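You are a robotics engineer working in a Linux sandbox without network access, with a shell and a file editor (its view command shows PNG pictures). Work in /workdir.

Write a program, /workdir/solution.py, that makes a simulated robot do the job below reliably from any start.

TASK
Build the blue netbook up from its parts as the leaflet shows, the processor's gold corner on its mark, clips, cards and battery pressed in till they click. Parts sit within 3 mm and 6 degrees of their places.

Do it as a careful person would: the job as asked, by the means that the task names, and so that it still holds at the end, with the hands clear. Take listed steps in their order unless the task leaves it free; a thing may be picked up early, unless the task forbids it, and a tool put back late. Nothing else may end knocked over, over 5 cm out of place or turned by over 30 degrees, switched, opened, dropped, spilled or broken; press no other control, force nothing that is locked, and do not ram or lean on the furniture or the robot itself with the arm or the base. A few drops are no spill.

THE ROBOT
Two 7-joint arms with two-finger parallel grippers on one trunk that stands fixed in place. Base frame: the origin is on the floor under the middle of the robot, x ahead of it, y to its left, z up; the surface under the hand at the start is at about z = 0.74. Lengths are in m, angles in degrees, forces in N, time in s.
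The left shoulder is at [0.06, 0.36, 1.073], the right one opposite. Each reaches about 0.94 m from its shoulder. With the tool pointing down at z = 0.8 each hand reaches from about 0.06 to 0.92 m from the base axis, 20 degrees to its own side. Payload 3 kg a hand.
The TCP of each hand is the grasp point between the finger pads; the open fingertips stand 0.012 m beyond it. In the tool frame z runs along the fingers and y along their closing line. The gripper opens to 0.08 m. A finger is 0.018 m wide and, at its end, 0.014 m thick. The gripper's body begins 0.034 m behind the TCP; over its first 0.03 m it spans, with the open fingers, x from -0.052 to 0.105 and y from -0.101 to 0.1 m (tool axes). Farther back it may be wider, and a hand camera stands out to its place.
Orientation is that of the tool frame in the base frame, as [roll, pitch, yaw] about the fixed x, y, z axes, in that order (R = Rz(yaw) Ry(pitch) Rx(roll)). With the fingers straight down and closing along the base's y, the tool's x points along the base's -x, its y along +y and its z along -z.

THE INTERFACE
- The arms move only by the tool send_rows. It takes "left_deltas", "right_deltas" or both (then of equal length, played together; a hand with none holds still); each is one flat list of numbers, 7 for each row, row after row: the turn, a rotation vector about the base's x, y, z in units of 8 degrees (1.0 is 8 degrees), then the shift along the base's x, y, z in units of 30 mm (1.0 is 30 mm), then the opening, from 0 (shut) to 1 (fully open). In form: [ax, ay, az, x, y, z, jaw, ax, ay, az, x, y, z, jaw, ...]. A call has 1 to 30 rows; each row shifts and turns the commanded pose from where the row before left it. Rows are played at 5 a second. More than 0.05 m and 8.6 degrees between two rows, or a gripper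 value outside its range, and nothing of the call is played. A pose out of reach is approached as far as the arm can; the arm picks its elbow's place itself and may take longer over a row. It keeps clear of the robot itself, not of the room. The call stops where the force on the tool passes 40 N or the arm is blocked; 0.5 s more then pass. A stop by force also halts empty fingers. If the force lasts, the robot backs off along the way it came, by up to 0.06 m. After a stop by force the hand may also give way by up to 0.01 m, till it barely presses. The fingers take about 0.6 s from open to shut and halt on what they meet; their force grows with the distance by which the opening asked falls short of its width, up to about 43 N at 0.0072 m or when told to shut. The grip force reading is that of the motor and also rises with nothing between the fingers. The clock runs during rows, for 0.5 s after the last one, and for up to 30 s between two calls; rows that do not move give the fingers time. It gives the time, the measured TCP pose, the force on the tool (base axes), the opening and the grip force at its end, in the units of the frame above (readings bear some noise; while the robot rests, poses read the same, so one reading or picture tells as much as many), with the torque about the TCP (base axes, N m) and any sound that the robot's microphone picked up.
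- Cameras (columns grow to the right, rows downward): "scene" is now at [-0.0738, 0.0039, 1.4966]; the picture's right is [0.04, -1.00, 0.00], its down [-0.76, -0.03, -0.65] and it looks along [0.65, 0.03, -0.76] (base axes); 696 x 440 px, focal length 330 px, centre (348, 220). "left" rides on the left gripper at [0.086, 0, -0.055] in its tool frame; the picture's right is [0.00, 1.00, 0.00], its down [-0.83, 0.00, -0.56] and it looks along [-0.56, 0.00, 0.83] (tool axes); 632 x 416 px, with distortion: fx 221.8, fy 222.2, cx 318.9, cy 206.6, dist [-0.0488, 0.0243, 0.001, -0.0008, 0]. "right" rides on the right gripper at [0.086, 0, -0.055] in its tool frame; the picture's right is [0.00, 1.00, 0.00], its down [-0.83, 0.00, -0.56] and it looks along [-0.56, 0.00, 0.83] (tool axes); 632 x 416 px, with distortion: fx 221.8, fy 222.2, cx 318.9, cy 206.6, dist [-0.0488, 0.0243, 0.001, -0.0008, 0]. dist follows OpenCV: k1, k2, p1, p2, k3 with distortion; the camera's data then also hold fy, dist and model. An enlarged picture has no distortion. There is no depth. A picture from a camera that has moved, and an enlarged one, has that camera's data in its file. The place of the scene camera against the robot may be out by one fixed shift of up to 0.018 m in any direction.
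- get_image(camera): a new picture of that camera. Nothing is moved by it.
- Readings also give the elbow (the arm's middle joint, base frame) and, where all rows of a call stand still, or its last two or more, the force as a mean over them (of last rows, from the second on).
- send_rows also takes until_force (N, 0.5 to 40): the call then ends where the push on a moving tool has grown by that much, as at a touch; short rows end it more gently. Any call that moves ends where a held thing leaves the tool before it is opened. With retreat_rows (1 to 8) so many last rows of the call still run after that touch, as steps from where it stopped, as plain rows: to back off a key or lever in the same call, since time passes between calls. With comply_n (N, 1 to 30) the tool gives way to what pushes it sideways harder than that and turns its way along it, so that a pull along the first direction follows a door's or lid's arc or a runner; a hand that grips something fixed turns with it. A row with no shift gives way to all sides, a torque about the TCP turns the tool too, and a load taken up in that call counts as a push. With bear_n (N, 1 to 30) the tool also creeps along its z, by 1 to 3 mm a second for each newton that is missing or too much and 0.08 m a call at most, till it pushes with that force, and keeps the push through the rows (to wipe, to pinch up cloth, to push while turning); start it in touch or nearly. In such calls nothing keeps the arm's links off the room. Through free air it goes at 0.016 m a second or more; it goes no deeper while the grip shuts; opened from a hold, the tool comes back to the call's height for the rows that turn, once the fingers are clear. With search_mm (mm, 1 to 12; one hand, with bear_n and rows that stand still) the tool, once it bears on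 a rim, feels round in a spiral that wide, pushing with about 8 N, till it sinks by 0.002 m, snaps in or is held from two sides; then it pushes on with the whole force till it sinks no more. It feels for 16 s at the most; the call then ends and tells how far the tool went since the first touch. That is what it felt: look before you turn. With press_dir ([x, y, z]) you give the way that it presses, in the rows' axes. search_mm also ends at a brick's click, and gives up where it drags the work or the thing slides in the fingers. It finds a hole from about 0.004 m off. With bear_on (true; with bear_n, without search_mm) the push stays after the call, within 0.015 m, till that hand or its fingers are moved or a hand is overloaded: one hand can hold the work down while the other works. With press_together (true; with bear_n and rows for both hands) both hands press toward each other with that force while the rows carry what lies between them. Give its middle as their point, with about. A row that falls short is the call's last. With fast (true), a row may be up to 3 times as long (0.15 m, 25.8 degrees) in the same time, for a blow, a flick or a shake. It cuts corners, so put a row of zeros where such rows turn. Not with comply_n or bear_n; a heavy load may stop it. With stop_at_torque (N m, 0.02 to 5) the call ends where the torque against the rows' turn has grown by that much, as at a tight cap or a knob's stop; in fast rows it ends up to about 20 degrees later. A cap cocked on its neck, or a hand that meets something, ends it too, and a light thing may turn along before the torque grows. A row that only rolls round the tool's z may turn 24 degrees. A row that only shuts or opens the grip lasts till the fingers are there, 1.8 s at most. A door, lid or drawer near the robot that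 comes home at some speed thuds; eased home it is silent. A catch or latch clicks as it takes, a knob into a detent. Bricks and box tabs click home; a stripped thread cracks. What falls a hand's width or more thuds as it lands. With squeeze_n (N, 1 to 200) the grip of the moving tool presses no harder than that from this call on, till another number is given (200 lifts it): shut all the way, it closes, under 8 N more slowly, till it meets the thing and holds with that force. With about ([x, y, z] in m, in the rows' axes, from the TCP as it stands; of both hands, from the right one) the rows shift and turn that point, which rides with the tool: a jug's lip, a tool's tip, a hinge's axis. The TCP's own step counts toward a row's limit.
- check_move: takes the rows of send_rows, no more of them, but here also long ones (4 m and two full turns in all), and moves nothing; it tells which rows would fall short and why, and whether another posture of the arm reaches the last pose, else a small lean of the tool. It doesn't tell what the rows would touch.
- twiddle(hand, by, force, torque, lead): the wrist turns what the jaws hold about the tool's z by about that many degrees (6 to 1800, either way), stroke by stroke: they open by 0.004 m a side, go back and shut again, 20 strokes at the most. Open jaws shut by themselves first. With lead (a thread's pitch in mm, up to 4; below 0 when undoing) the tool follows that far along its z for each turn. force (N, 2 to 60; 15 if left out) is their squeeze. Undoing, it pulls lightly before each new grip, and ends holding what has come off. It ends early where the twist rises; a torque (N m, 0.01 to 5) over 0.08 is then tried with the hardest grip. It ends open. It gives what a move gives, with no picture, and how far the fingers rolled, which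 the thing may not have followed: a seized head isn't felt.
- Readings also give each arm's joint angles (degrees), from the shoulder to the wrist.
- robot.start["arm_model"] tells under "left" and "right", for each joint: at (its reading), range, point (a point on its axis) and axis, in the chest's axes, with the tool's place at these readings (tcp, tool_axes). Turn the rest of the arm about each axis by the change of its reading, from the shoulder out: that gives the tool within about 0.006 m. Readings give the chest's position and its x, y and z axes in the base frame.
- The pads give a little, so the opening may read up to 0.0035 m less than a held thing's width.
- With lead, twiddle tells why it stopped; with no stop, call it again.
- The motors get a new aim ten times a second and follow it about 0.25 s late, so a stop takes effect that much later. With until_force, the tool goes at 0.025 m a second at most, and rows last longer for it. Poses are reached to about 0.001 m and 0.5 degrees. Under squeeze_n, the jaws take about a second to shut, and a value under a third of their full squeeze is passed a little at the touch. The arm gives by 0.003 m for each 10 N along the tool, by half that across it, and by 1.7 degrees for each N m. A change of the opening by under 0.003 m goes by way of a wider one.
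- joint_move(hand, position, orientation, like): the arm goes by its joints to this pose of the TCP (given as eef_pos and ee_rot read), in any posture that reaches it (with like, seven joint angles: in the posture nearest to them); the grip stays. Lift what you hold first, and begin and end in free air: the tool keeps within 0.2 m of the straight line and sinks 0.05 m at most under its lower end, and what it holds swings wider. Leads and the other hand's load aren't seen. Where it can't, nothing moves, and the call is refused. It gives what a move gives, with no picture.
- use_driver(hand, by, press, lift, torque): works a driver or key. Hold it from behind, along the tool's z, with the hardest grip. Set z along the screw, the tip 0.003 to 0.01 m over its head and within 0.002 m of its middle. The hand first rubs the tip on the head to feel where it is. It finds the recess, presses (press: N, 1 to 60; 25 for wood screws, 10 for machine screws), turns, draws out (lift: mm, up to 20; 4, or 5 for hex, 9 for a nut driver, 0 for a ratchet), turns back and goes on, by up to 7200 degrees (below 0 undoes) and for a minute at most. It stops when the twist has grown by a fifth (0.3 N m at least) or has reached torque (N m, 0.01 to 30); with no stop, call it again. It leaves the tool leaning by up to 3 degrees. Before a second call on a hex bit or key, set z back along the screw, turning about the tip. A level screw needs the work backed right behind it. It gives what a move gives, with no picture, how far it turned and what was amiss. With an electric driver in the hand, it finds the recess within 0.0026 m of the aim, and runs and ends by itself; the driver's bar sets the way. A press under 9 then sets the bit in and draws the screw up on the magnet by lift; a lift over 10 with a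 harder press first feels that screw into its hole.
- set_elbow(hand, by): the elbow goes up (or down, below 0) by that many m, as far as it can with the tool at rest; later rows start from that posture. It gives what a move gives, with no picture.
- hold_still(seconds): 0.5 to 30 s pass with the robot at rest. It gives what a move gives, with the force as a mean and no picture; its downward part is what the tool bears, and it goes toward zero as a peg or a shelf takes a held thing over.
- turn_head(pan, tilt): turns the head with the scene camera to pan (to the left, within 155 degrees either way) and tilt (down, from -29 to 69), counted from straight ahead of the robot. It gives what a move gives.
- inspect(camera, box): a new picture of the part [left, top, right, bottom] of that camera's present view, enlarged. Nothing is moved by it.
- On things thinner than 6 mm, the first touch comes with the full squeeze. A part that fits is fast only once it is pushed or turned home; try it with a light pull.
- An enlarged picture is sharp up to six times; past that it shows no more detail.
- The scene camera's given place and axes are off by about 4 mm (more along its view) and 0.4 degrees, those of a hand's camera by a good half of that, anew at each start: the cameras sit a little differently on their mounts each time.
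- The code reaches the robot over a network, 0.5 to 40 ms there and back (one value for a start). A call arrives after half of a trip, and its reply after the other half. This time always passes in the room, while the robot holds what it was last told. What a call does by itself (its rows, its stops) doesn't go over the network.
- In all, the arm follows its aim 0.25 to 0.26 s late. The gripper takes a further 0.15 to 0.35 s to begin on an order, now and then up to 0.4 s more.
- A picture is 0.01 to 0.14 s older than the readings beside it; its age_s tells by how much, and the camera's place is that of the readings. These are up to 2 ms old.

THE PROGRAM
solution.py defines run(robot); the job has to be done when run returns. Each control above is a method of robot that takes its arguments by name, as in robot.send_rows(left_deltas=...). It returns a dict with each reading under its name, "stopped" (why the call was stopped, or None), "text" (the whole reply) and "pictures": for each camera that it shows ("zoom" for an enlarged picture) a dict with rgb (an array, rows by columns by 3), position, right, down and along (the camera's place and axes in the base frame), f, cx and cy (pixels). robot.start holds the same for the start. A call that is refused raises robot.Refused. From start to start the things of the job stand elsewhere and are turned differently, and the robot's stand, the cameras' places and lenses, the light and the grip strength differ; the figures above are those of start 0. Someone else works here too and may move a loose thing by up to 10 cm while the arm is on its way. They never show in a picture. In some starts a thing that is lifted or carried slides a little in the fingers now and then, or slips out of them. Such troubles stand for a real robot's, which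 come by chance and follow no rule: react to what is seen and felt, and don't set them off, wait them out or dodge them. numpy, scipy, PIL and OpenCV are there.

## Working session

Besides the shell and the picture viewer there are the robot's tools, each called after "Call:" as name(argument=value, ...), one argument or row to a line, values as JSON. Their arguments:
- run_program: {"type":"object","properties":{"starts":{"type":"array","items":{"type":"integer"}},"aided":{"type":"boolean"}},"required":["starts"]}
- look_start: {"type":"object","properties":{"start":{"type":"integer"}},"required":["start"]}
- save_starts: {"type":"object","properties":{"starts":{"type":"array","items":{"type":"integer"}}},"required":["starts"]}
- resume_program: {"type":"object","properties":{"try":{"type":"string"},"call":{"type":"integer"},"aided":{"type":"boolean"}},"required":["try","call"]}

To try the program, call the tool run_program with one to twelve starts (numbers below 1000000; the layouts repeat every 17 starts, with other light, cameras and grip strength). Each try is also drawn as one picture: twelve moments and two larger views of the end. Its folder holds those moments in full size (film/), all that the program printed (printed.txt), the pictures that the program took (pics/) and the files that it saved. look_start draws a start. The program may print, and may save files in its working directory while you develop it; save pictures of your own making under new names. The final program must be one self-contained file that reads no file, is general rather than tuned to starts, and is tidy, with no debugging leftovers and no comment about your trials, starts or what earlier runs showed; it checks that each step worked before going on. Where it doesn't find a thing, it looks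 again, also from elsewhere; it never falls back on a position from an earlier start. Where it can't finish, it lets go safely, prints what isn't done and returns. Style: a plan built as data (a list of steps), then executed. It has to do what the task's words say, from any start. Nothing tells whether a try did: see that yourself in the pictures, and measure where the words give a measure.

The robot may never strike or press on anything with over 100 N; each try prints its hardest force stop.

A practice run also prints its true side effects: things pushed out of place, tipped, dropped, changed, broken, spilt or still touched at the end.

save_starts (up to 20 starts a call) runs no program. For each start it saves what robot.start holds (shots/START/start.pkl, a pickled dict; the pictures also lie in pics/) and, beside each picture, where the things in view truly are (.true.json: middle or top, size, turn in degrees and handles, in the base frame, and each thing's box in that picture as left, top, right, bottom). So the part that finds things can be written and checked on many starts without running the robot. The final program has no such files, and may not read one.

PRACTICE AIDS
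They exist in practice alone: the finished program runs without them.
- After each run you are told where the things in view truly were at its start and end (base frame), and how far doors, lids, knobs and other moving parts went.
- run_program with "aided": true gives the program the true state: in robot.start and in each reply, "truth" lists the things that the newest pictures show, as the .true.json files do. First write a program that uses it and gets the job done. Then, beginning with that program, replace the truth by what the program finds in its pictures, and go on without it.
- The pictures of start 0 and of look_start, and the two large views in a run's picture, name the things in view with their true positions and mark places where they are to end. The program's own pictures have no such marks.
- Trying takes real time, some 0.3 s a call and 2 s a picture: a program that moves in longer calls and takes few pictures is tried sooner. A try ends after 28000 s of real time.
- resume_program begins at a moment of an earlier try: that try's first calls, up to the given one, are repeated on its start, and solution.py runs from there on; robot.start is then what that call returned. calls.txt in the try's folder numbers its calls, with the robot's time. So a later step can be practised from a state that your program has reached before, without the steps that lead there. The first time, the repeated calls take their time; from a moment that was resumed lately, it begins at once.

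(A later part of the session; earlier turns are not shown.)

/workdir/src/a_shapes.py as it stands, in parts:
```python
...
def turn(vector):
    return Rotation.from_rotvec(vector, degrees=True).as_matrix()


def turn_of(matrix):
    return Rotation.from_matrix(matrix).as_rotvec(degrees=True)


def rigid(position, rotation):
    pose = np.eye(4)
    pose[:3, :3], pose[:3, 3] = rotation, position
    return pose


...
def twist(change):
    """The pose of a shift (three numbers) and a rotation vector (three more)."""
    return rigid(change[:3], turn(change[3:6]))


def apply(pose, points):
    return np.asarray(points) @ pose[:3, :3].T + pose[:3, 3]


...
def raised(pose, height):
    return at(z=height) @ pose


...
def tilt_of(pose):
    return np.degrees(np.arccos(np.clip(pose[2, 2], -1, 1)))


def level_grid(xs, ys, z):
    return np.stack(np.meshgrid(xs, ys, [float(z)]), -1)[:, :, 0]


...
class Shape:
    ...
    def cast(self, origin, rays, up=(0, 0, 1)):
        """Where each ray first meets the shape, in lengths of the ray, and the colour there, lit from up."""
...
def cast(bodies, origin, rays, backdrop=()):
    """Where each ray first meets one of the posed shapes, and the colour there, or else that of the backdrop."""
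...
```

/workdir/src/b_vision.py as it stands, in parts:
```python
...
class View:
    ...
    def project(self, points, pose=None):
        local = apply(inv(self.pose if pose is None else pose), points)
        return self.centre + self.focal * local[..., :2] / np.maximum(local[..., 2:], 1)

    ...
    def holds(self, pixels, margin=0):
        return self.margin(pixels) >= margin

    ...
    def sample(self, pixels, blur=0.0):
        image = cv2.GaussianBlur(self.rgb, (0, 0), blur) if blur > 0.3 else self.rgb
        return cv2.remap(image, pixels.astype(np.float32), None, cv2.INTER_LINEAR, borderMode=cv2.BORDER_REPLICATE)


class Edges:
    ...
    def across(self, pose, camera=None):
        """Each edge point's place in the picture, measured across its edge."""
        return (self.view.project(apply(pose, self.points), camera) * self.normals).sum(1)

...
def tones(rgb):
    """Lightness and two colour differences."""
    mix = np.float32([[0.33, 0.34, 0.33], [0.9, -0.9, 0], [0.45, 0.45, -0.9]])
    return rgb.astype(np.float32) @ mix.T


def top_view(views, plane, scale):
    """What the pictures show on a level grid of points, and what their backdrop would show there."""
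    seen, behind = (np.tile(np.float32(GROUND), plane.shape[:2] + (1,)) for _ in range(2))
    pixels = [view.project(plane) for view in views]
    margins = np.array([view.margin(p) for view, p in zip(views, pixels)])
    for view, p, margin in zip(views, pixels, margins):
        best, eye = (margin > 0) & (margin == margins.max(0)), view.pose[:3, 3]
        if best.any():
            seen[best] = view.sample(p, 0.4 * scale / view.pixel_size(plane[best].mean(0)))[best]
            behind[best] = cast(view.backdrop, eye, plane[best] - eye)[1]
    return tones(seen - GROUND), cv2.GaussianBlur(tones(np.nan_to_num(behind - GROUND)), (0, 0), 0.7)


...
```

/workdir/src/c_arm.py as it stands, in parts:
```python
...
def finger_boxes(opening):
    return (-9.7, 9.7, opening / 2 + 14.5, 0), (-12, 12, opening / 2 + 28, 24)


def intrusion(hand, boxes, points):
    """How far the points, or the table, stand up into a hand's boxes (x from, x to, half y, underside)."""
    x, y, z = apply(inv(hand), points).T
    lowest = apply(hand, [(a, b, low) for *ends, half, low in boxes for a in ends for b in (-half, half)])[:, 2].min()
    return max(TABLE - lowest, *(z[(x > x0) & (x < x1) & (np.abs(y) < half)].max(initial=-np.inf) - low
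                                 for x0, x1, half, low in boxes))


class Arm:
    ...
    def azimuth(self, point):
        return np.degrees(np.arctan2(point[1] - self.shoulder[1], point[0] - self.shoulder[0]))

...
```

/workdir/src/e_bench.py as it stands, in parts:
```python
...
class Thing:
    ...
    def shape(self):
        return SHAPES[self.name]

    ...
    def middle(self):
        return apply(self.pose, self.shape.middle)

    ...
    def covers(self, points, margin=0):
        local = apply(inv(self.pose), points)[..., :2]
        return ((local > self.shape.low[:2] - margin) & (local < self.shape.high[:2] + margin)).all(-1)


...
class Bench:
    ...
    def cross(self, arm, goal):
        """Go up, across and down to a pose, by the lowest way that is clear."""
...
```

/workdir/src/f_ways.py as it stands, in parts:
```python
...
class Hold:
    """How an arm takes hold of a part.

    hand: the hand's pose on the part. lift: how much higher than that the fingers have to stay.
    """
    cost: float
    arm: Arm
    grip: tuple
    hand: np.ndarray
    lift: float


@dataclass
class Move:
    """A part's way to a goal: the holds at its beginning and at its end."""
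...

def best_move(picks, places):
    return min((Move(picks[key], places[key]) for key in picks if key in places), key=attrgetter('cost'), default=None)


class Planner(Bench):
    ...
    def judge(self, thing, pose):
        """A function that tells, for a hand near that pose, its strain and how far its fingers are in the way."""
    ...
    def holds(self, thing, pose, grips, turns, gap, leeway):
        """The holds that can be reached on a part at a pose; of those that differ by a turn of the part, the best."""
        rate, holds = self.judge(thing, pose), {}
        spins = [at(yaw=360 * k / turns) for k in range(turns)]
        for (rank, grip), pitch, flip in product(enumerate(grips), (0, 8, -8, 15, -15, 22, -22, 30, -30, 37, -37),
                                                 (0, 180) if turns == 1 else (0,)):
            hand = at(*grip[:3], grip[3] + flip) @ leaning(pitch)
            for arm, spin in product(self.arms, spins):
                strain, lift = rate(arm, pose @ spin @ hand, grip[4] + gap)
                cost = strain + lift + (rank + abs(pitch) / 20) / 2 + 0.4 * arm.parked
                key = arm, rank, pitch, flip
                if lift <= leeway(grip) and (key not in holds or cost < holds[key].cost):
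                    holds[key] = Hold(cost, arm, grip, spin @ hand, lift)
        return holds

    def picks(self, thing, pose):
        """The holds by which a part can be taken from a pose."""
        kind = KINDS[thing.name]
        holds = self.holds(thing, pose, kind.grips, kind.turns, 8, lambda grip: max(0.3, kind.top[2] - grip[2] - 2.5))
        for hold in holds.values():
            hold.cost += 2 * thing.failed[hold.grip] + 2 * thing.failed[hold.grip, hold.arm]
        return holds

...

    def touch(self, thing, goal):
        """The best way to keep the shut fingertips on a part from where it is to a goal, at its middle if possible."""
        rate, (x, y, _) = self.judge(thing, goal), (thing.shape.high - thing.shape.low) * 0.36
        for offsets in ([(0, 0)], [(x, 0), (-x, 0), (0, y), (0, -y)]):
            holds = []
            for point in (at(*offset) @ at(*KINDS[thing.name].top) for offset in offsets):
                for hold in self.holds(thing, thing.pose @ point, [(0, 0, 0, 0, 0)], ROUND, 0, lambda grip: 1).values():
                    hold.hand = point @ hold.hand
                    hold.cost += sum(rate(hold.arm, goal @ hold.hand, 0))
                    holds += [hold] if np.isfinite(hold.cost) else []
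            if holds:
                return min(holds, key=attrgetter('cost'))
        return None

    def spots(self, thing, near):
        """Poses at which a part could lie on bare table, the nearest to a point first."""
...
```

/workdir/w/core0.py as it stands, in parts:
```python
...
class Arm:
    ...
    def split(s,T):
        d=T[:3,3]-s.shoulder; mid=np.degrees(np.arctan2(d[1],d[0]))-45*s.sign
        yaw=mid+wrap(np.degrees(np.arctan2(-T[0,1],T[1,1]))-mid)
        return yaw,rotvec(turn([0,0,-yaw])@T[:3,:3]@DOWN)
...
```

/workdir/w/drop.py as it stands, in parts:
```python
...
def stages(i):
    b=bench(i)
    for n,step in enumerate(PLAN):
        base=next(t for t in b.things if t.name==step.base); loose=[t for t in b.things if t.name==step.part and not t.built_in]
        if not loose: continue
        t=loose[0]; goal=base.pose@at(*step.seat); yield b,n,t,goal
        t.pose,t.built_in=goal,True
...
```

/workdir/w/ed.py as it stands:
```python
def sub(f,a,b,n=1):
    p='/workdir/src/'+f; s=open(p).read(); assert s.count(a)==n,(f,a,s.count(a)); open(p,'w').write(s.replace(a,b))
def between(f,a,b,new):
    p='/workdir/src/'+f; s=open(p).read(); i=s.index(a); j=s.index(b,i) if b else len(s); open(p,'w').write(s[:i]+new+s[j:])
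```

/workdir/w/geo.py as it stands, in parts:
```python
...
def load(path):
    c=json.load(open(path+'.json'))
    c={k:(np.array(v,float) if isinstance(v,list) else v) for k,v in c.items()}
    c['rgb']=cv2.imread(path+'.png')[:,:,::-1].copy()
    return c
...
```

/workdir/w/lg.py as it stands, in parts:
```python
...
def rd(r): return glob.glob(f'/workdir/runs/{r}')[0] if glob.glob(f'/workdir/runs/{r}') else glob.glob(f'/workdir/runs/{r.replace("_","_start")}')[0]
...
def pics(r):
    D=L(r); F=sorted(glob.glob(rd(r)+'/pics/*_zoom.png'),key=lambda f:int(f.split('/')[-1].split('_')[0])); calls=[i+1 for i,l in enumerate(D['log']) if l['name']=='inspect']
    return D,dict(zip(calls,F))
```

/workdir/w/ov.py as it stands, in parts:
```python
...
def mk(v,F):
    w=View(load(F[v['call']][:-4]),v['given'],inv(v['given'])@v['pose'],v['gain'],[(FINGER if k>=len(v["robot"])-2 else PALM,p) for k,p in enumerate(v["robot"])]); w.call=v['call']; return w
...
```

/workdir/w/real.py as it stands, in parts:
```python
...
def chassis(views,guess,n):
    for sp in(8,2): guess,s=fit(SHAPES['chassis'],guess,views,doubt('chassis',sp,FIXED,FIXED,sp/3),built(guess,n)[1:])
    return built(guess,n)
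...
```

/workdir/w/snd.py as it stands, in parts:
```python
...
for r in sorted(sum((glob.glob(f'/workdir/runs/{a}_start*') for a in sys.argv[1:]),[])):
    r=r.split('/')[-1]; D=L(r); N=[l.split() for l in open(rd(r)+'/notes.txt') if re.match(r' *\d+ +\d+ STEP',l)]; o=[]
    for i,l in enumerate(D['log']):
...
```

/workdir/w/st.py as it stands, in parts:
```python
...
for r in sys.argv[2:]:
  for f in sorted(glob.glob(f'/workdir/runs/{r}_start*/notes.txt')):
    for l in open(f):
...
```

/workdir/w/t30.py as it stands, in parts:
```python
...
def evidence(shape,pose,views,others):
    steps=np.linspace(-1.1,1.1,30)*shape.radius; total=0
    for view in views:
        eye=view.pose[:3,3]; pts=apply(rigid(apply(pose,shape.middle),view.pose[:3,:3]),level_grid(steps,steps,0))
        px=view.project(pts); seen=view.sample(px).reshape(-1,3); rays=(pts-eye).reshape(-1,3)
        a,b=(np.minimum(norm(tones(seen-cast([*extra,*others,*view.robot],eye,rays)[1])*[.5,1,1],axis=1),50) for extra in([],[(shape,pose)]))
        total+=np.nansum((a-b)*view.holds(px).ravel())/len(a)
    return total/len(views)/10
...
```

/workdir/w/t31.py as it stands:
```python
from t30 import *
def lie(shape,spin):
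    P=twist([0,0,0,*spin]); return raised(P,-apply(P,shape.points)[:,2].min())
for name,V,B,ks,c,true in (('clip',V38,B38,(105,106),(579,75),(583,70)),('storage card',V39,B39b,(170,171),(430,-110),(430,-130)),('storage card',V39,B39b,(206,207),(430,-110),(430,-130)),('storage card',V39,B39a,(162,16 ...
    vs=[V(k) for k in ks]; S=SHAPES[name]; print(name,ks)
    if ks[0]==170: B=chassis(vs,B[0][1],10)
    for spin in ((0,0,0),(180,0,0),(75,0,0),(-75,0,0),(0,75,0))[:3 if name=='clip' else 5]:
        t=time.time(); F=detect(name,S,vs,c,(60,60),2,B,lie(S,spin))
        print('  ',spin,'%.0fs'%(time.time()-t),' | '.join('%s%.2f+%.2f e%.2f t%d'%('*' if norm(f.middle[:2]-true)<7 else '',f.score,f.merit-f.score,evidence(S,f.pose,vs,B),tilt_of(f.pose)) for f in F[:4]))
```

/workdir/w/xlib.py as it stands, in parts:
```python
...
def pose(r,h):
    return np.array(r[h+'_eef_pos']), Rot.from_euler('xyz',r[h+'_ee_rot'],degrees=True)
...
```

```bash
cd /workdir && python3 - <<'E'
import sys; sys.path.insert(0,'w')
from ed import *
sub('b_vision.py','''def top_view(views, plane, scale):''','''def evidence(shape, pose, views, others):
    """How much better, from -1 to 1, the colours in the pictures are explained with a posed shape than without it."""
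    steps, gains = np.linspace(-1.1, 1.1, 36) * shape.radius, []
    for view in views:
        eye, around = view.pose[:3, 3], [*others, *view.robot]
        points = apply(rigid(apply(pose, shape.middle), view.pose[:3, :3]), level_grid(steps, steps, 0))
        pixels, rays = view.project(points), (points - eye).reshape(-1, 3)
        (near, own), (far, behind) = cast([(shape, pose)], eye, rays), cast(around, eye, rays)
        seen, shown = view.sample(pixels).reshape(-1, 3), (near < far) & view.holds(pixels).ravel()
        a, b = (np.minimum(norm(tones(seen - colour) * [0.5, 1, 1], axis=1) / 50, 1) for colour in (behind, own))
        gains += list(np.nan_to_num(a - b)[shown])
    return sum(gains) / max(len(gains), 150 * len(views))


def top_view(views, plane, scale):''')
E
cd w; sed -i '/^def evidence/,/^    return total/d' t30.py; cat > t32.py <<'E'
from ov import *
import collections
for r in sys.argv[1:]:
  for r in sorted(glob.glob(f'/workdir/runs/{r}_start*')):
    r=r.split('/')[-1]; D,F=pics(r); N=[l for l in open(rd(r)+'/notes.txt')]; o=[]
    for k,l in enumerate(N):
        w=l.split()
        if len(w)>2 and w[2]=='seek' and w[3]!='chassis':
            c=int(w[0]); xy=np.array([float(x) for x in l[l.index('[')+1:l.index(']')].split()[:2]]); ex=[m for m in N[k+1:k+6] if ' examine' in m]
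            fs=[f for f in D['fits'] if f['call']==c and norm(f['pose'][:2,3]-xy)<1.5]
            if not fs: continue
            f=max(fs,key=lambda f:f['share']); last=[g for g in D['fits'] if g['call']>c and g['name']==f['name'] and g['others']]
            if not last: continue
            O=[(SHAPES[n],p) for n,p in last[0]['others']]; es=float(re.findall(r'(?:left|right) (\S+)',ex[0])[0]) if ex else -1
            o.append('%s %.2f/%.2f%s'%(f['name'][:4],f['share'],evidence(SHAPES[f['name']],f['pose'],[mk(v,F) for v in f['views']],O),'' if es>.5 else '!'))
    print(r[:3],r[9:],' '.join(o))
E
OMP_NUM_THREADS=1 python3 t32.py 016 020 021 023 & OMP_NUM_THREADS=1 python3 t31.py > o1.txt; wait; cat o1.txt | sed 's/ t[0-9]*//g' | cut -c1-100
```

```text
016 1 fan 0.72/0.67
016 11 fan 0.93/0.76 USB  0.61/0.24
016 16 heat 0.79/0.55 spea 0.95/0.48
016 4 proc 0.88/0.11
016 7 spea 0.91/0.67
016 8 
020 0 proc 0.85/0.09 fan 0.78/0.53 stor 0.98/0.54
020 12 main 0.81/0.56 wire 0.99/0.39 wire 0.97/0.37 wire 0.98/0.38 USB  0.82/0.22 USB  0.90/0.27 USB  0.90/0.23 spea 0.80/0.56 batt 0.72/0.31
020 2 memo 0.97/0.44
020 3 main 0.85/0.55 proc 0.93/0.13 proc 0.94/0.20
020 5 heat 0.89/0.40 memo 0.91/0.38 stor 0.99/0.46 USB  0.93/0.22
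020 9 fan 0.80/0.49 memo 0.89/0.29 USB  0.82/0.21
021 20 main 0.80/0.42 heat 0.94/0.30 heat 0.94/0.30
021 23 USB  0.71/0.11
021 24 heat 0.97/0.26
021 27 clip 1.00/0.53
021 30 fan 0.84/0.74 cloc 0.97/0.65 spea 0.84/0.50
021 32 spea 0.95/0.58 batt 0.49/0.71! batt 0.49/0.73!
023 38 
023 39 memo 0.78/0.39 wire 0.97/0.35 stor 1.00/0.50 cloc 1.00/0.56 USB  0.95/0.20
023 42 
clip (105, 106)
   (0, 0, 0) 2s *0.90+0.89 e0.44 | *0.93+0.86 e0.44 | 0.77+1.00 e0.14 | *0.87+0.89 e0.45
   (180, 0, 0) 3s *0.90+0.90 e0.44 | *0.93+0.86 e0.44 | 0.77+1.00 e0.15 | *0.87+0.89 e0.45
   (75, 0, 0) 4s *0.90+0.64 e0.31 | *0.91+0.59 e0.28 | 0.76+0.64 e0.11 | 0.75+0.64 e0.03
storage card (170, 171)
   (0, 0, 0) 10s 0.52+0.47 e0.16
   (180, 0, 0) 10s 0.76+0.61 e0.10 | 0.74+0.51 e0.06
   (75, 0, 0) 11s 0.80+0.50 e0.14 | *0.78+0.50 e0.14 | 0.79+0.49 e0.15 | 0.81+0.46 e0.16
   (-75, 0, 0) 8s 0.80+0.59 e0.17 | 0.81+0.55 e0.00 | 0.77+0.56 e0.18 | 0.80+0.52 e0.16
   (0, 75, 0) 7s 0.72+0.66 e-0.05 | 0.71+0.61 e-0.08 | 0.72+0.53 e-0.07 | 0.71+0.44 e-0.02
storage card (206, 207)
   (0, 0, 0) 8s 0.52+0.54 e-0.07 | 0.53+0.51 e-0.06
   (180, 0, 0) 9s *0.84+0.44 e0.46
   (75, 0, 0) 9s 0.77+0.70 e0.31 | 0.74+0.71 e0.19 | 0.75+0.66 e0.31 | 0.76+0.56 e0.30
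   (-75, 0, 0) 9s 0.74+0.68 e0.31 | 0.78+0.62 e0.31 | 0.78+0.58 e0.28 | 0.76+0.59 e0.30
   (0, 75, 0) 9s 0.69+0.73 e0.03 | 0.70+0.51 e0.06 | 0.70+0.41 e-0.03
storage card (162, 163)
   (0, 0, 0) 9s *0.93+0.88 e0.55 | *0.80+0.90 e0.55 | *0.67+0.87 e0.55 | *0.61+0.87 e0.55
   (180, 0, 0) 9s 0.78+0.56 e0.05 | 0.79+0.51 e0.18 | 0.77+0.40 e0.13 | 0.76+0.42 e0.05
   (75, 0, 0) 7s 0.76+0.73 e0.27 | 0.78+0.68 e0.28 | 0.79+0.61 e0.30
   (-75, 0, 0) 7s 0.78+0.81 e0.26 | 0.78+0.75 e0.29 | 0.79+0.72 e0.15 | 0.80+0.60 e0.29
   (0, 75, 0) 11s 0.77+0.41 e-0.17 | 0.72+0.44 e0.23
```

```bash
cd /workdir && python3 - <<'E'
import sys; sys.path.insert(0,'w')
from ed import *
sub('f_ways.py','''    hand: the hand's pose on the part. lift: how much higher than that the fingers have to stay.
''','''    hand: the hand's pose on the part. lift: how much higher than that the fingers have to stay.
    gap: how much wider than the part they are open on their way down.
''')
sub('f_ways.py','''    lift: float


''','''    lift: float
    gap: float


''')
sub('f_ways.py','Hold(cost, arm, grip, spin @ hand, lift)','Hold(cost, arm, grip, spin @ hand, lift, gap)')
sub('f_ways.py','''def best_move(''','''def across(thing):
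    """The grips that lie about level on a part as it is, each with the upright hand's pose at its middle."""
    kind, up = KINDS[thing.name], thing.pose[2, :3]
    yaw = np.degrees(np.arctan2(up[1], up[0])) if kind.turns == ROUND else 0
    lines = [(grip, turn([0, 0, grip[3] + yaw])[:, 1]) for grip in kind.grips]
    lines.append(((*kind.top[:2], kind.top[2] / 2, None, kind.top[2]), np.array([0, 0, 1])))
    for (grip, line), sign in product(lines, (1, -1)):
        if abs(line @ up) < 0.42:
            side = np.cross(sign * line, up) / norm(np.cross(line, up))
            yield grip, rigid(grip[:3], np.c_[side, sign * line, np.cross(side, sign * line)])


def tipping(thing, hold):
    """How to lean the hand for letting go of a part low over the table and nearly face up, as (cost, pose)."""
    points, options = apply(inv(hold.hand), thing.shape.points), []
    boxes = [*HAND_BODY, *finger_boxes(hold.grip[4] + 4)]
    for roll, pitch in product((0, 18, -18), range(-30, 80, 10)):
        hand = twist([0, 0, 0, roll, pitch, 0])
        bottom = apply(hand, points)[:, 2].min()
        height = max(TABLE - bottom, intrusion(hand, boxes, points[:0]) + 3)
        fall, tilt = height + bottom - TABLE, tilt_of(hand @ inv(hold.hand))
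        options.append((max(0, tilt - 25) / 8 + fall / 25 + tilt_of(hand) / 40, raised(hand, height)))
    return min(options, key=itemgetter(0))


def best_move(''')
sub('f_ways.py','''    def touch(self, thing, goal):''','''    def pinches(self, thing):
        """The holds on a part that lies askew or overturned, by as much of its sides as stands clear."""
        rate, reach = self.judge(thing, thing.pose), thing.shape.radius / 2
        for (grip, upright), pitch, shift in product(across(thing), (0, 12, -12, 23, -23, 35), (0, 0.6, -0.6, 1, -1)):
            hand = upright @ twist([0, 0, 0, 0, pitch, 0]) @ at(shift * np.clip(reach, 5, 14))
            x, y, z = apply(inv(hand), thing.shape.surface).T
            top = min(z[(np.abs(x) < 7.5) & (side * y > grip[4] / 2 - 0.7)].max(initial=-99) for side in (1, -1))
            hand = hand @ at(z=top - 4)
            for arm, gap in product(self.arms if top > -99 and z[np.abs(x) < 40].max() < top + 35 else (), (8, 5)):
                strain, lift = rate(arm, thing.pose @ hand, grip[4] + gap)
                if lift < 2.5:
                    cost = strain / 2 + lift + abs(shift) + (8 - gap) / 3 + 0.4 * arm.parked + 3 * thing.failed[grip]
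                    yield Hold(cost, arm, grip, hand, lift, gap)

    def righting(self, thing):
        """A pinch, and the pose over bare table at which to let go of the part then; or None."""
        options = [(hold, *tipping(thing, hold)) for hold in self.pinches(thing) if thing.failed[hold.grip] < 3]
        for hold, _, lean in sorted(options, key=lambda option: option[0].cost + option[1])[:6]:
            arm, ways = hold.arm, []
            places = {tuple(apply(spot, thing.shape.middle)[:2].round()) for spot in
                      islice(self.spots(thing, np.array([500, 230 * arm.sign])), 40)}
            for place in places:
                rate = self.judge(thing, at(*place))
                for hand in (at(*place, 0, yaw) @ lean for yaw in range(0, 360, 30)):
                    outward = 1 + hand[:3, 2] @ turn([0, 0, arm.azimuth(place)])[:, 0] / np.sin(np.radians(max(tilt_of(hand), 1)))
                    ways.append((sum(rate(arm, hand, hold.grip[4] + 4)) + outward * (tilt_of(hand) / 20) ** 2, hand))
            cost, hand = min(ways, key=itemgetter(0), default=(np.inf, None))
            if np.isfinite(cost):
                return hold, hand @ inv(hold.hand)
        return None

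    def touch(self, thing, goal):''')
E
cd w; cat > t33.py <<'E'
from drop import *
R=pickle.load(open('drops.pkl','rb'))
def job(i):
    out=[]
    for b,n,t,goal in stages(i):
        if t.name in('main board','heat sink','battery'): continue
        p0=t.pose
        for k,P in enumerate([r[2] for r in R if r[:2]==(i,n)]):
            if tilt_of(P)<8 and (k>3 or P[2,3]<742): continue
            t.pose=P; miss=inv(goal)@P; t0=time.time()
            if norm(miss[:2,3])<6 and tilt_of(P)<15 and (KINDS[t.name].turns==ROUND or norm(turn_of(miss[:3,:3]))<15): res='seat'
            elif tilt_of(P)<60 and b.picks(t,P): res='pick'
            else:
                r=b.righting(t); res='NONE' if not r else 'pinch' if r[0].grip[3] is not None else 'thick'
            out.append((i,n,k,res,bool(b.chassis.covers(t.middle)),tilt_of(P),P,(r[0].gap,tilt_of(r[1]),tilt_of(r[1]@r[0].hand),apply(r[1],t.shape.points)[:,2].min()-740) if res in('pinch','thick') else None,time.time()-t0))
        t.pose=p0
    return out
if __name__=='__main__':
    with mp.Pool(2) as pool: O=sum(pool.map(job,[0,2,4,6]),[])
    pickle.dump(O,open('o33.pkl','wb'))
    for ins in (True,False):
      for a,c in ((0,8),(8,25),(25,60),(60,120),(120,181)):
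        S=[o for o in O if o[4]==ins and a<=o[5]<c]; V=[o[7] for o in S if o[7]]
        print('in' if ins else 'out',a,c,dict(Counter(o[3] for o in S)),np.median(V,0).round() if V else '',dict(Counter(PLAN[o[1]].part[:4] for o in S if o[3]=='NONE')))
    print(max(o[-1] for o in O))
E
time OMP_NUM_THREADS=1 python3 t33.py
```

```text
in 0 8 {'NONE': 5, 'pick': 51, 'pinch': 3, 'seat': 5} [ 8. 20.  0. -0.] {'proc': 1, 'clip': 1, 'cloc': 3}
in 8 25 {'pick': 157, 'NONE': 14, 'pinch': 13, 'seat': 2} [ 8. 20.  0.  0.] {'clip': 1, 'memo': 1, 'wire': 4, 'stor': 6, 'proc': 1, 'cloc': 1}
in 25 60 {'pick': 17, 'pinch': 5, 'NONE': 4} [ 8. 24. 10.  0.] {'clip': 1, 'cloc': 3}
in 60 120 {'thick': 3, 'NONE': 7, 'pinch': 9} [ 8. 28. 50.  8.] {'clip': 6, 'cloc': 1}
in 120 181 {'NONE': 14, 'pinch': 16} [ 8. 86. 70. 51.] {'clip': 10, 'cloc': 4}
out 0 8 {}  {}
out 8 25 {'pick': 9}  {}
out 25 60 {'pick': 51, 'NONE': 1}  {'stor': 1}
out 60 120 {'pinch': 5, 'thick': 1} [ 8. 26. 40.  0.] {}
out 120 181 {'pinch': 34, 'NONE': 2} [ 8. 87. 70. 42.] {'clip': 1, 'wire': 1}
7.345770835876465
real	2m59.850s
user	5m32.338s
sys	0m1.847s
```

```bash
cd /workdir && ls && wc -l src/* && cat final.sh build.sh && cat src/g_build.py
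```

```text
build.sh
final.sh
old
pics
runs
shots
solution.py
src
start0
w
  303 src/a_shapes.py
  271 src/b_vision.py
  165 src/c_arm.py
   67 src/d_plan.py
  330 src/e_bench.py
  215 src/f_ways.py
  277 src/g_build.py
   38 src/z_debug.py
 1666 total
#!/bin/bash
cd /workdir; cat src/[a-y]_*.py | grep -v -E '^\s*note\(|# dev$' > solution.py
python3 - <<'P'
import ast,re
s=open('/workdir/solution.py').read(); t=ast.parse(s)
print(len(s.splitlines()),'lines; longest',max(map(len,s.splitlines())),'; note/six:',re.findall(r'\b(?:note|six)\(',s))
used={n.id for n in ast.walk(t) if isinstance(n,ast.Name) and isinstance(n.ctx,ast.Load)}|{n.attr for n in ast.walk(t) if isinstance(n,ast.Attribute) and isinstance(n.ctx,ast.Load)}
for n in ast.walk(t):
    if isinstance(n,(ast.FunctionDef,ast.ClassDef)) and n.name not in used and n.name not in('run','__init__'): print('unused def',n.name)
    if isinstance(n,(ast.Import,ast.ImportFrom)):
        for a in n.names:
            if (a.asname or a.name) not in used: print('unused import',a.name)
    if isinstance(n,ast.FunctionDef):
        ld={m.id for m in ast.walk(n) if isinstance(m,ast.Name) and isinstance(m.ctx,ast.Load)}
        st={m.id for m in ast.walk(n) if isinstance(m,ast.Name) and isinstance(m.ctx,ast.Store)}|{a.arg for a in n.args.args}
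        if st-ld-{'_','self'}: print('unused in',n.name,st-ld-{'_','self'})
    if isinstance(n,ast.Attribute) and isinstance(n.ctx,ast.Store) and n.attr not in used: print('unused attr',n.attr)
for n in t.body:
    if isinstance(n,ast.Assign):
        for m in ast.walk(n):
            if isinstance(m,ast.Name) and isinstance(m.ctx,ast.Store) and m.id not in used: print('unused global',m.id)
import builtins
defined={n.id for n in ast.walk(t) if isinstance(n,ast.Name) and isinstance(n.ctx,ast.Store)}|{n.name for n in ast.walk(t) if isinstance(n,(ast.FunctionDef,ast.ClassDef,ast.ExceptHandler))}|{a.arg for a in ast.walk(t) if isinstance(a,ast.arg)}|{(a.asname or a.name) for a in ast.walk(t) if isinstance(a,ast.alias)}|set(dir(builtins))
print('undefined',{n.id for n in ast.walk(t) if isinstance(n,ast.Name)}-defined)
P
#!/bin/bash
cd /workdir; cat src/[a-y]_*.py src/z_debug.py "$@" > solution.py; python3 -c "import ast;ast.parse(open('solution.py').read())" && wc -l solution.py


# ---------------------------------------------------------------- building

TRIES = 14  # how often a step may look and act

# The tries at a seat: how far to aim aside, and how far the part may have slid in the fingers by then.
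FEELERS = ((0, 0.25), (0, 2), (1.3, 0.25), (-1.3, 0.25), (0, 0.25))


def nearest_seat(thing, seat):
    """The seat, in that turn of it which the part fits and is closest to."""
    yaw, turns = yaw_of(inv(seat) @ thing.pose), KINDS[thing.name].turns
    return seat @ at(yaw=yaw if turns == ROUND else round(yaw * turns / 360) * 360 / turns)


class Builder(Planner):
    """Takes the parts and puts them in."""

    def clicked(self, mark):
        """Whether a latch has taken since that many sounds had been heard, and has not let go again."""
        return self.sounds[mark:][-1:] == ['snap']

    def bear_down(self, arm, mark, strokes):
        """Press in so many short strokes, or till there is a click."""
        for _ in range(strokes):
            if not self.clicked(mark):
                arm.lower(3, 5)
                note(' press', arm.pose[2, 3], arm.force, self.sounds[-1:], len(self.sounds))

    def take(self, thing, hold, views):
        """Grip a part and lift it."""
        arm, width, others = hold.arm, hold.grip[4], self.bodies(thing)
        arm.opening = width + 8
        self.travel(arm, raised(thing.pose @ hold.hand, 30))
        close = arm.picture(thing.near(arm.pose[:3, 3], 8))
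        thing.pose = fit(thing.shape, thing.pose, [*views, close], doubt(thing.name, 1, 1, 1, 1), others)[0]
        note(' three', six(thing.pose) - [0, 0, TABLE, 0, 0, 0])
        for level in (TABLE, TABLE + TRAY):
            if np.abs(thing.corners()[::2, 2] - level).max() < 1.8:
                thing.pose = at(*thing.pose[:2, 3], level - thing.shape.low[2], yaw_of(thing.pose))
        before = thing.pose  # dev
        thing.pose, share = fit(thing.shape, thing.pose, [close], doubt(thing.name, 0.8, FIXED, FIXED, 0.5), others)
        note(' close', share, six(inv(before) @ thing.pose)[[0, 1, 5]], thing.pose[2, 3] - TABLE)
        if share < 0.35:
            raise Setback(f'the {thing.name} has moved')
        grasp = thing.pose @ hold.hand
        arm.move(raised(grasp, hold.lift + 9), 10)
        arm.settle(raised(grasp, hold.lift + 9))
        for _ in range(2):
            gap = arm.pose[2, 3] - grasp[2, 3]
            if gap <= 0.7 or arm.lower(gap):
                break
        if arm.pose[2, 3] < grasp[2, 3] + hold.lift + 3.5:
            arm.jaws(0, squeeze_n=20)
        note(' grip', arm.width - width, six(inv(grasp) @ arm.pose), arm.force)
        if not -3.5 < arm.width - width < 1.5:
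            thing.failed.update([hold.grip, (hold.grip, arm)])
            arm.release(max(arm.width + 4, width + 8))
            raise Setback(f"the {thing.name} wasn't gripped")
        miss = inv(arm.pose) @ grasp
        arm.held = twist([miss[0, 3], 0, miss[2, 3], 0, turn_of(miss[:3, :3])[1], 0]) @ inv(hold.hand)
        arm.load, arm.girth, hold.lift = thing, arm.width, max(0, -miss[2, 3])
        arm.lift(15)

    def aim(self, arm, base, gripped, slide):
        """Measure where the base is, and how the part sits in the fingers. slide: how far it may have slid across."""
        thing = arm.load
        views = [arm.picture(self.chassis.corners()), arm.picture(thing.near(arm.pose[:3, 3], 10))]
        pose = arm.pose @ gripped
        for spread in ((slide, 0.3, 2, 0.4, 4, 0.6), (slide / 2, 0.2, 0.7, 0.3, 1.5, 0.4)):
            spread = np.multiply(spread, doubt(thing.name, 1, 1, 1, 1))
            pose, share = fit(thing.shape, pose, views, spread, self.bodies(thing), levelled(arm.pose))
        note('  in hand', share, six(inv(levelled(arm.pose)) @ pose @ inv(gripped) @ inv(arm.pose) @ levelled(arm.pose)))
        if share > 0.4:
            thing.pose, arm.held = pose, inv(arm.pose) @ pose
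        return self.follow(base, views)

    def put(self, move, step, base):
        """Lower the held part into its seat, feeling about if it lands on the rim, and let go."""
        arm, thing, gripped = move.pick.arm, move.pick.arm.load, move.pick.arm.held
        place, drop = at(*step.seat) @ move.place.hand @ inv(move.pick.hand), max(0, move.place.lift - move.pick.lift)
        hover, perches, mark = max(step.rim, drop) + 4, KINDS[thing.name].perches, len(self.sounds)

        def goal(height):
            return raised(base.pose @ place @ inv(arm.held), height)

        self.travel(arm, goal(25))
        if not self.aim(arm, base, gripped, 0.25):
            self.find_chassis()
            if not np.isfinite(self.judge(thing, goal(0))(arm, goal(drop), 0)[0]):
                raise Setback('the seat is out of reach now')
            self.travel(arm, goal(25))
            self.aim(arm, base, gripped, 0.25)
        for offset, slide in FEELERS:
            arm.move(goal(hover), 5)
            if not self.aim(arm, base, gripped, slide):
                raise Setback('the chassis has moved')
            arm.settle(goal(hover) @ at(offset))
            height = hover
            for force in (3, 5, 5):
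                arm.lower(height - drop + (2.5 if drop < 1 else 0), force)
                before, height = height, arm.pose[2, 3] - goal(0)[2, 3]
                note('  lower', drop, six(inv(goal(0)) @ arm.pose), arm.force, self.sounds[-1:], len(self.sounds))
                if height < drop + 1 or height > before - 0.5:
                    break
            entered = height < max(step.rim - 1.5, drop + 1.3)
            if perches:
                self.bear_down(arm, mark, 4 if entered else 0)
            if self.clicked(mark) or (entered and not perches):
                arm.release()
                thing.pose = base.pose @ place
                return
        thing.failed[move.pick.grip] += 1
        if perches:
            arm.lift(15)
            raise Setback(f"the {thing.name} doesn't click")
        arm.release()

    def set_down(self, arm, spot):
        self.travel(arm, raised(spot @ inv(arm.held), 14))
        arm.lower(18)
        arm.release()

    def push(self, thing, hold, goal, press):
        """Put the shut fingertips on a part, slide it to a goal, and press it there so many times or till it clicks.

        Returns how high its top stands over where it would be at the goal.
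        """
        arm, mark = hold.arm, len(self.sounds)
        arm.opening = 0
        self.travel(arm, raised(thing.pose @ hold.hand, 7))
        arm.settle(raised(thing.pose @ hold.hand, 7))
        arm.lower(12)
        note(' touch', six(inv(goal @ hold.hand) @ arm.pose), arm.force, self.sounds[-1:], len(self.sounds))
        shift = at(*goal[:2, 3], 0, yaw_of(goal)) @ inv(at(*thing.pose[:2, 3], 0, yaw_of(thing.pose)))
        if not self.clicked(mark) and norm(apply(shift, thing.middle) - thing.middle) > 1.2:
            arm.send([arm.pose] * 5 + arm.line(arm.pose, shift @ arm.pose, 1 if press else 3),
                     bear_n=4, press_dir=[0, 0, -1])
            thing.pose = shift @ thing.pose
            note(' slid', six(inv(goal @ hold.hand) @ arm.pose), arm.force, self.sounds[-1:], len(self.sounds))
        self.bear_down(arm, mark, press)
        height = (arm.pose - goal @ hold.hand)[2, 3] + max(0, arm.force[2]) * 0.3
        arm.lift(30, 10)
        return height

    def transfer(self, thing, move, spot, views):
        """Carry a part to a spot on the table."""
        note(' relay', thing.name, move.pick.arm.side, move.cost, move.pick.grip, tilt_of(move.pick.hand), six(spot))
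        self.take(thing, move.pick, views)
        self.set_down(move.pick.arm, spot @ move.place.hand @ inv(move.pick.hand))
        thing.failed.clear()

    def free(self, thing):
        """Slide a part that can't be gripped to where it can, or take away what hinders that."""
        thing.failed.clear()
        slide = self.drag(thing)
        if slide:
            note(' drag', slide[0].arm.side, tilt_of(slide[0].hand), (slide[1] - thing.pose)[:3, 3])
            return self.push(thing, *slide, 0)
        other = self.hindrance(thing)
        if other:
            views, picks = self.examine(other, self.chassis), self.picks(other, other.pose)
            _, move, spot = self.relay(other, picks, picks, np.array([400, other.middle[1] / 2]))
            if move:
                return self.transfer(other, move, spot, views)
        self.survey()
        raise Setback(f"the {thing.name} can't be got at")

    def carry(self, thing, step, base, views):
        """Bring a part to its seat, or else to where that can be done from."""
        picks = {key: hold for key, hold in self.picks(thing, thing.pose).items() if thing.failed[hold.grip] < 2}
        places = self.places(thing, base.pose @ at(*step.seat))
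        if not places:
            raise Setback(f"the seat of the {thing.name} can't be reached")
        move, first = best_move(picks, places), None
        if picks and (not move or move.cost > min(hold.cost for hold in places.values()) + 6):
            cost, first, spot = self.relay(thing, picks, places, (thing.middle + self.chassis.middle) / 2)
        if first and (not move or cost + 2 < move.cost):
            self.transfer(thing, first, spot, views)
        elif move:
            note(' move', move.pick.arm.side, move.cost, move.pick.grip, tilt_of(move.pick.hand), move.pick.lift, move.place.lift)
            self.take(thing, move.pick, views)
            self.put(move, step, base)
        else:
            self.free(thing)

    def unload(self):
        """Lay what the hand still holds on bare table."""
        arm, thing = self.active, self.active.load
        if thing:
            turns = KINDS[thing.name].turns
            for spot, k in product(islice(self.spots(thing, thing.middle), 60), range(turns)):
                spot = spot @ at(yaw=360 * k / turns)
                if sum(self.judge(thing, spot)(arm, spot @ inv(arm.held), arm.width + 4)) < 7:
                    return self.set_down(arm, spot)
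            arm.lower(arm.pose[2, 3] - TABLE)
            arm.release()

    def advance(self, step, pushes, mark):
        """Look at the step's part and do what it needs next. Returns whether it is in.

        pushes: how often each part has been pushed since it was put. mark: the number of sounds before the step.
        """
        self.unload()
        if not any(thing.name == step.part and not thing.built_in for thing in self.things):
            self.survey(self.chassis and step.part)
        base = next(thing for thing in self.things if thing.name == step.base)
        loose = [thing for thing in self.things if thing.name == step.part and not thing.built_in]
        if not loose:
            raise Setback(f'no {step.part} is seen')
        thing = min(loose, key=lambda thing: norm(thing.pose[:3, 3] - apply(base.pose, step.seat)))
        views, top = self.examine(thing, base), at(*KINDS[step.part].top)
        seat = nearest_seat(thing, base.pose @ at(*step.seat))
        miss = inv(seat @ top) @ thing.pose @ top
        aside, over, askew = norm(miss[:2, 3]), miss[2, 3], norm(turn_of(miss[:3, :3]))
        done = self.clicked(mark) and aside < 3 if step.click else aside < 1.5 and over < 1 and askew < 3
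        if aside < 20:  # dev
            note(' seat', step.part, six(miss), done)
        if not done:
            hold = aside < 6 and askew < 15 and pushes[thing] < 2 and self.touch(thing, seat)
            if hold:
                pushes[thing] += 1
                height = self.push(thing, hold, seat, 2 if step.click else 1)
                done = not step.click and aside < 2 and askew < 5 and height < 1.3
            else:
                pushes[thing] = 0
                self.carry(thing, step, base, views)
        if done:
            thing.pose, thing.built_in = nearest_seat(thing, base.pose @ at(*step.seat)), True
        return done

    def attempt(self, action, *arguments):
        """Do something that may meet a setback, and say so if it does. A fit with too little to go on is one too."""
        try:
            return action(*arguments)
        except (Setback, ValueError, self.active.robot.Refused) as setback:
            print(f'Setback: {setback}.')
            note('SETBACK', setback)
            return None

    def perform(self, step):
        """Go on with a step till it is done. Returns whether it is."""
        pushes, mark = Counter(), len(self.sounds)
        note('STEP', step.part, step.seat)
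        return any(self.attempt(self.advance, step, pushes, mark) for _ in range(TRIES))

    def press(self, thing):
        """Press a built-in part down where it is."""
        self.examine(thing, self.chassis)
        hold = self.touch(thing, thing.pose)
        if hold:
            self.push(thing, hold, thing.pose, 2)

    def secure(self):
        """If a latch has let go since its step, press the parts that click once more. Returns whether all hold."""
        names = {step.part for step in PLAN if step.click}
        parts = [thing for thing in self.things if thing.built_in and thing.name in names]

        def holding():
            return self.sounds.count('snap') - self.sounds.count('pop') >= len(parts)

        for thing in reversed(parts):
            if not holding():
                self.attempt(self.press, thing)
        return holding()


def run(robot):
    builder = Builder(robot)
    undone = [f'the {step.part} is not in' for step in dropwhile(builder.perform, PLAN)]
    builder.attempt(builder.unload)
    if not builder.secure():
        undone.append('a part has come out of its latch')
    for arm in builder.arms:
        builder.attempt(builder.park, arm)
    print(f'Not done: {", ".join(undone)}.' if undone else 'All the parts are in.')
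```

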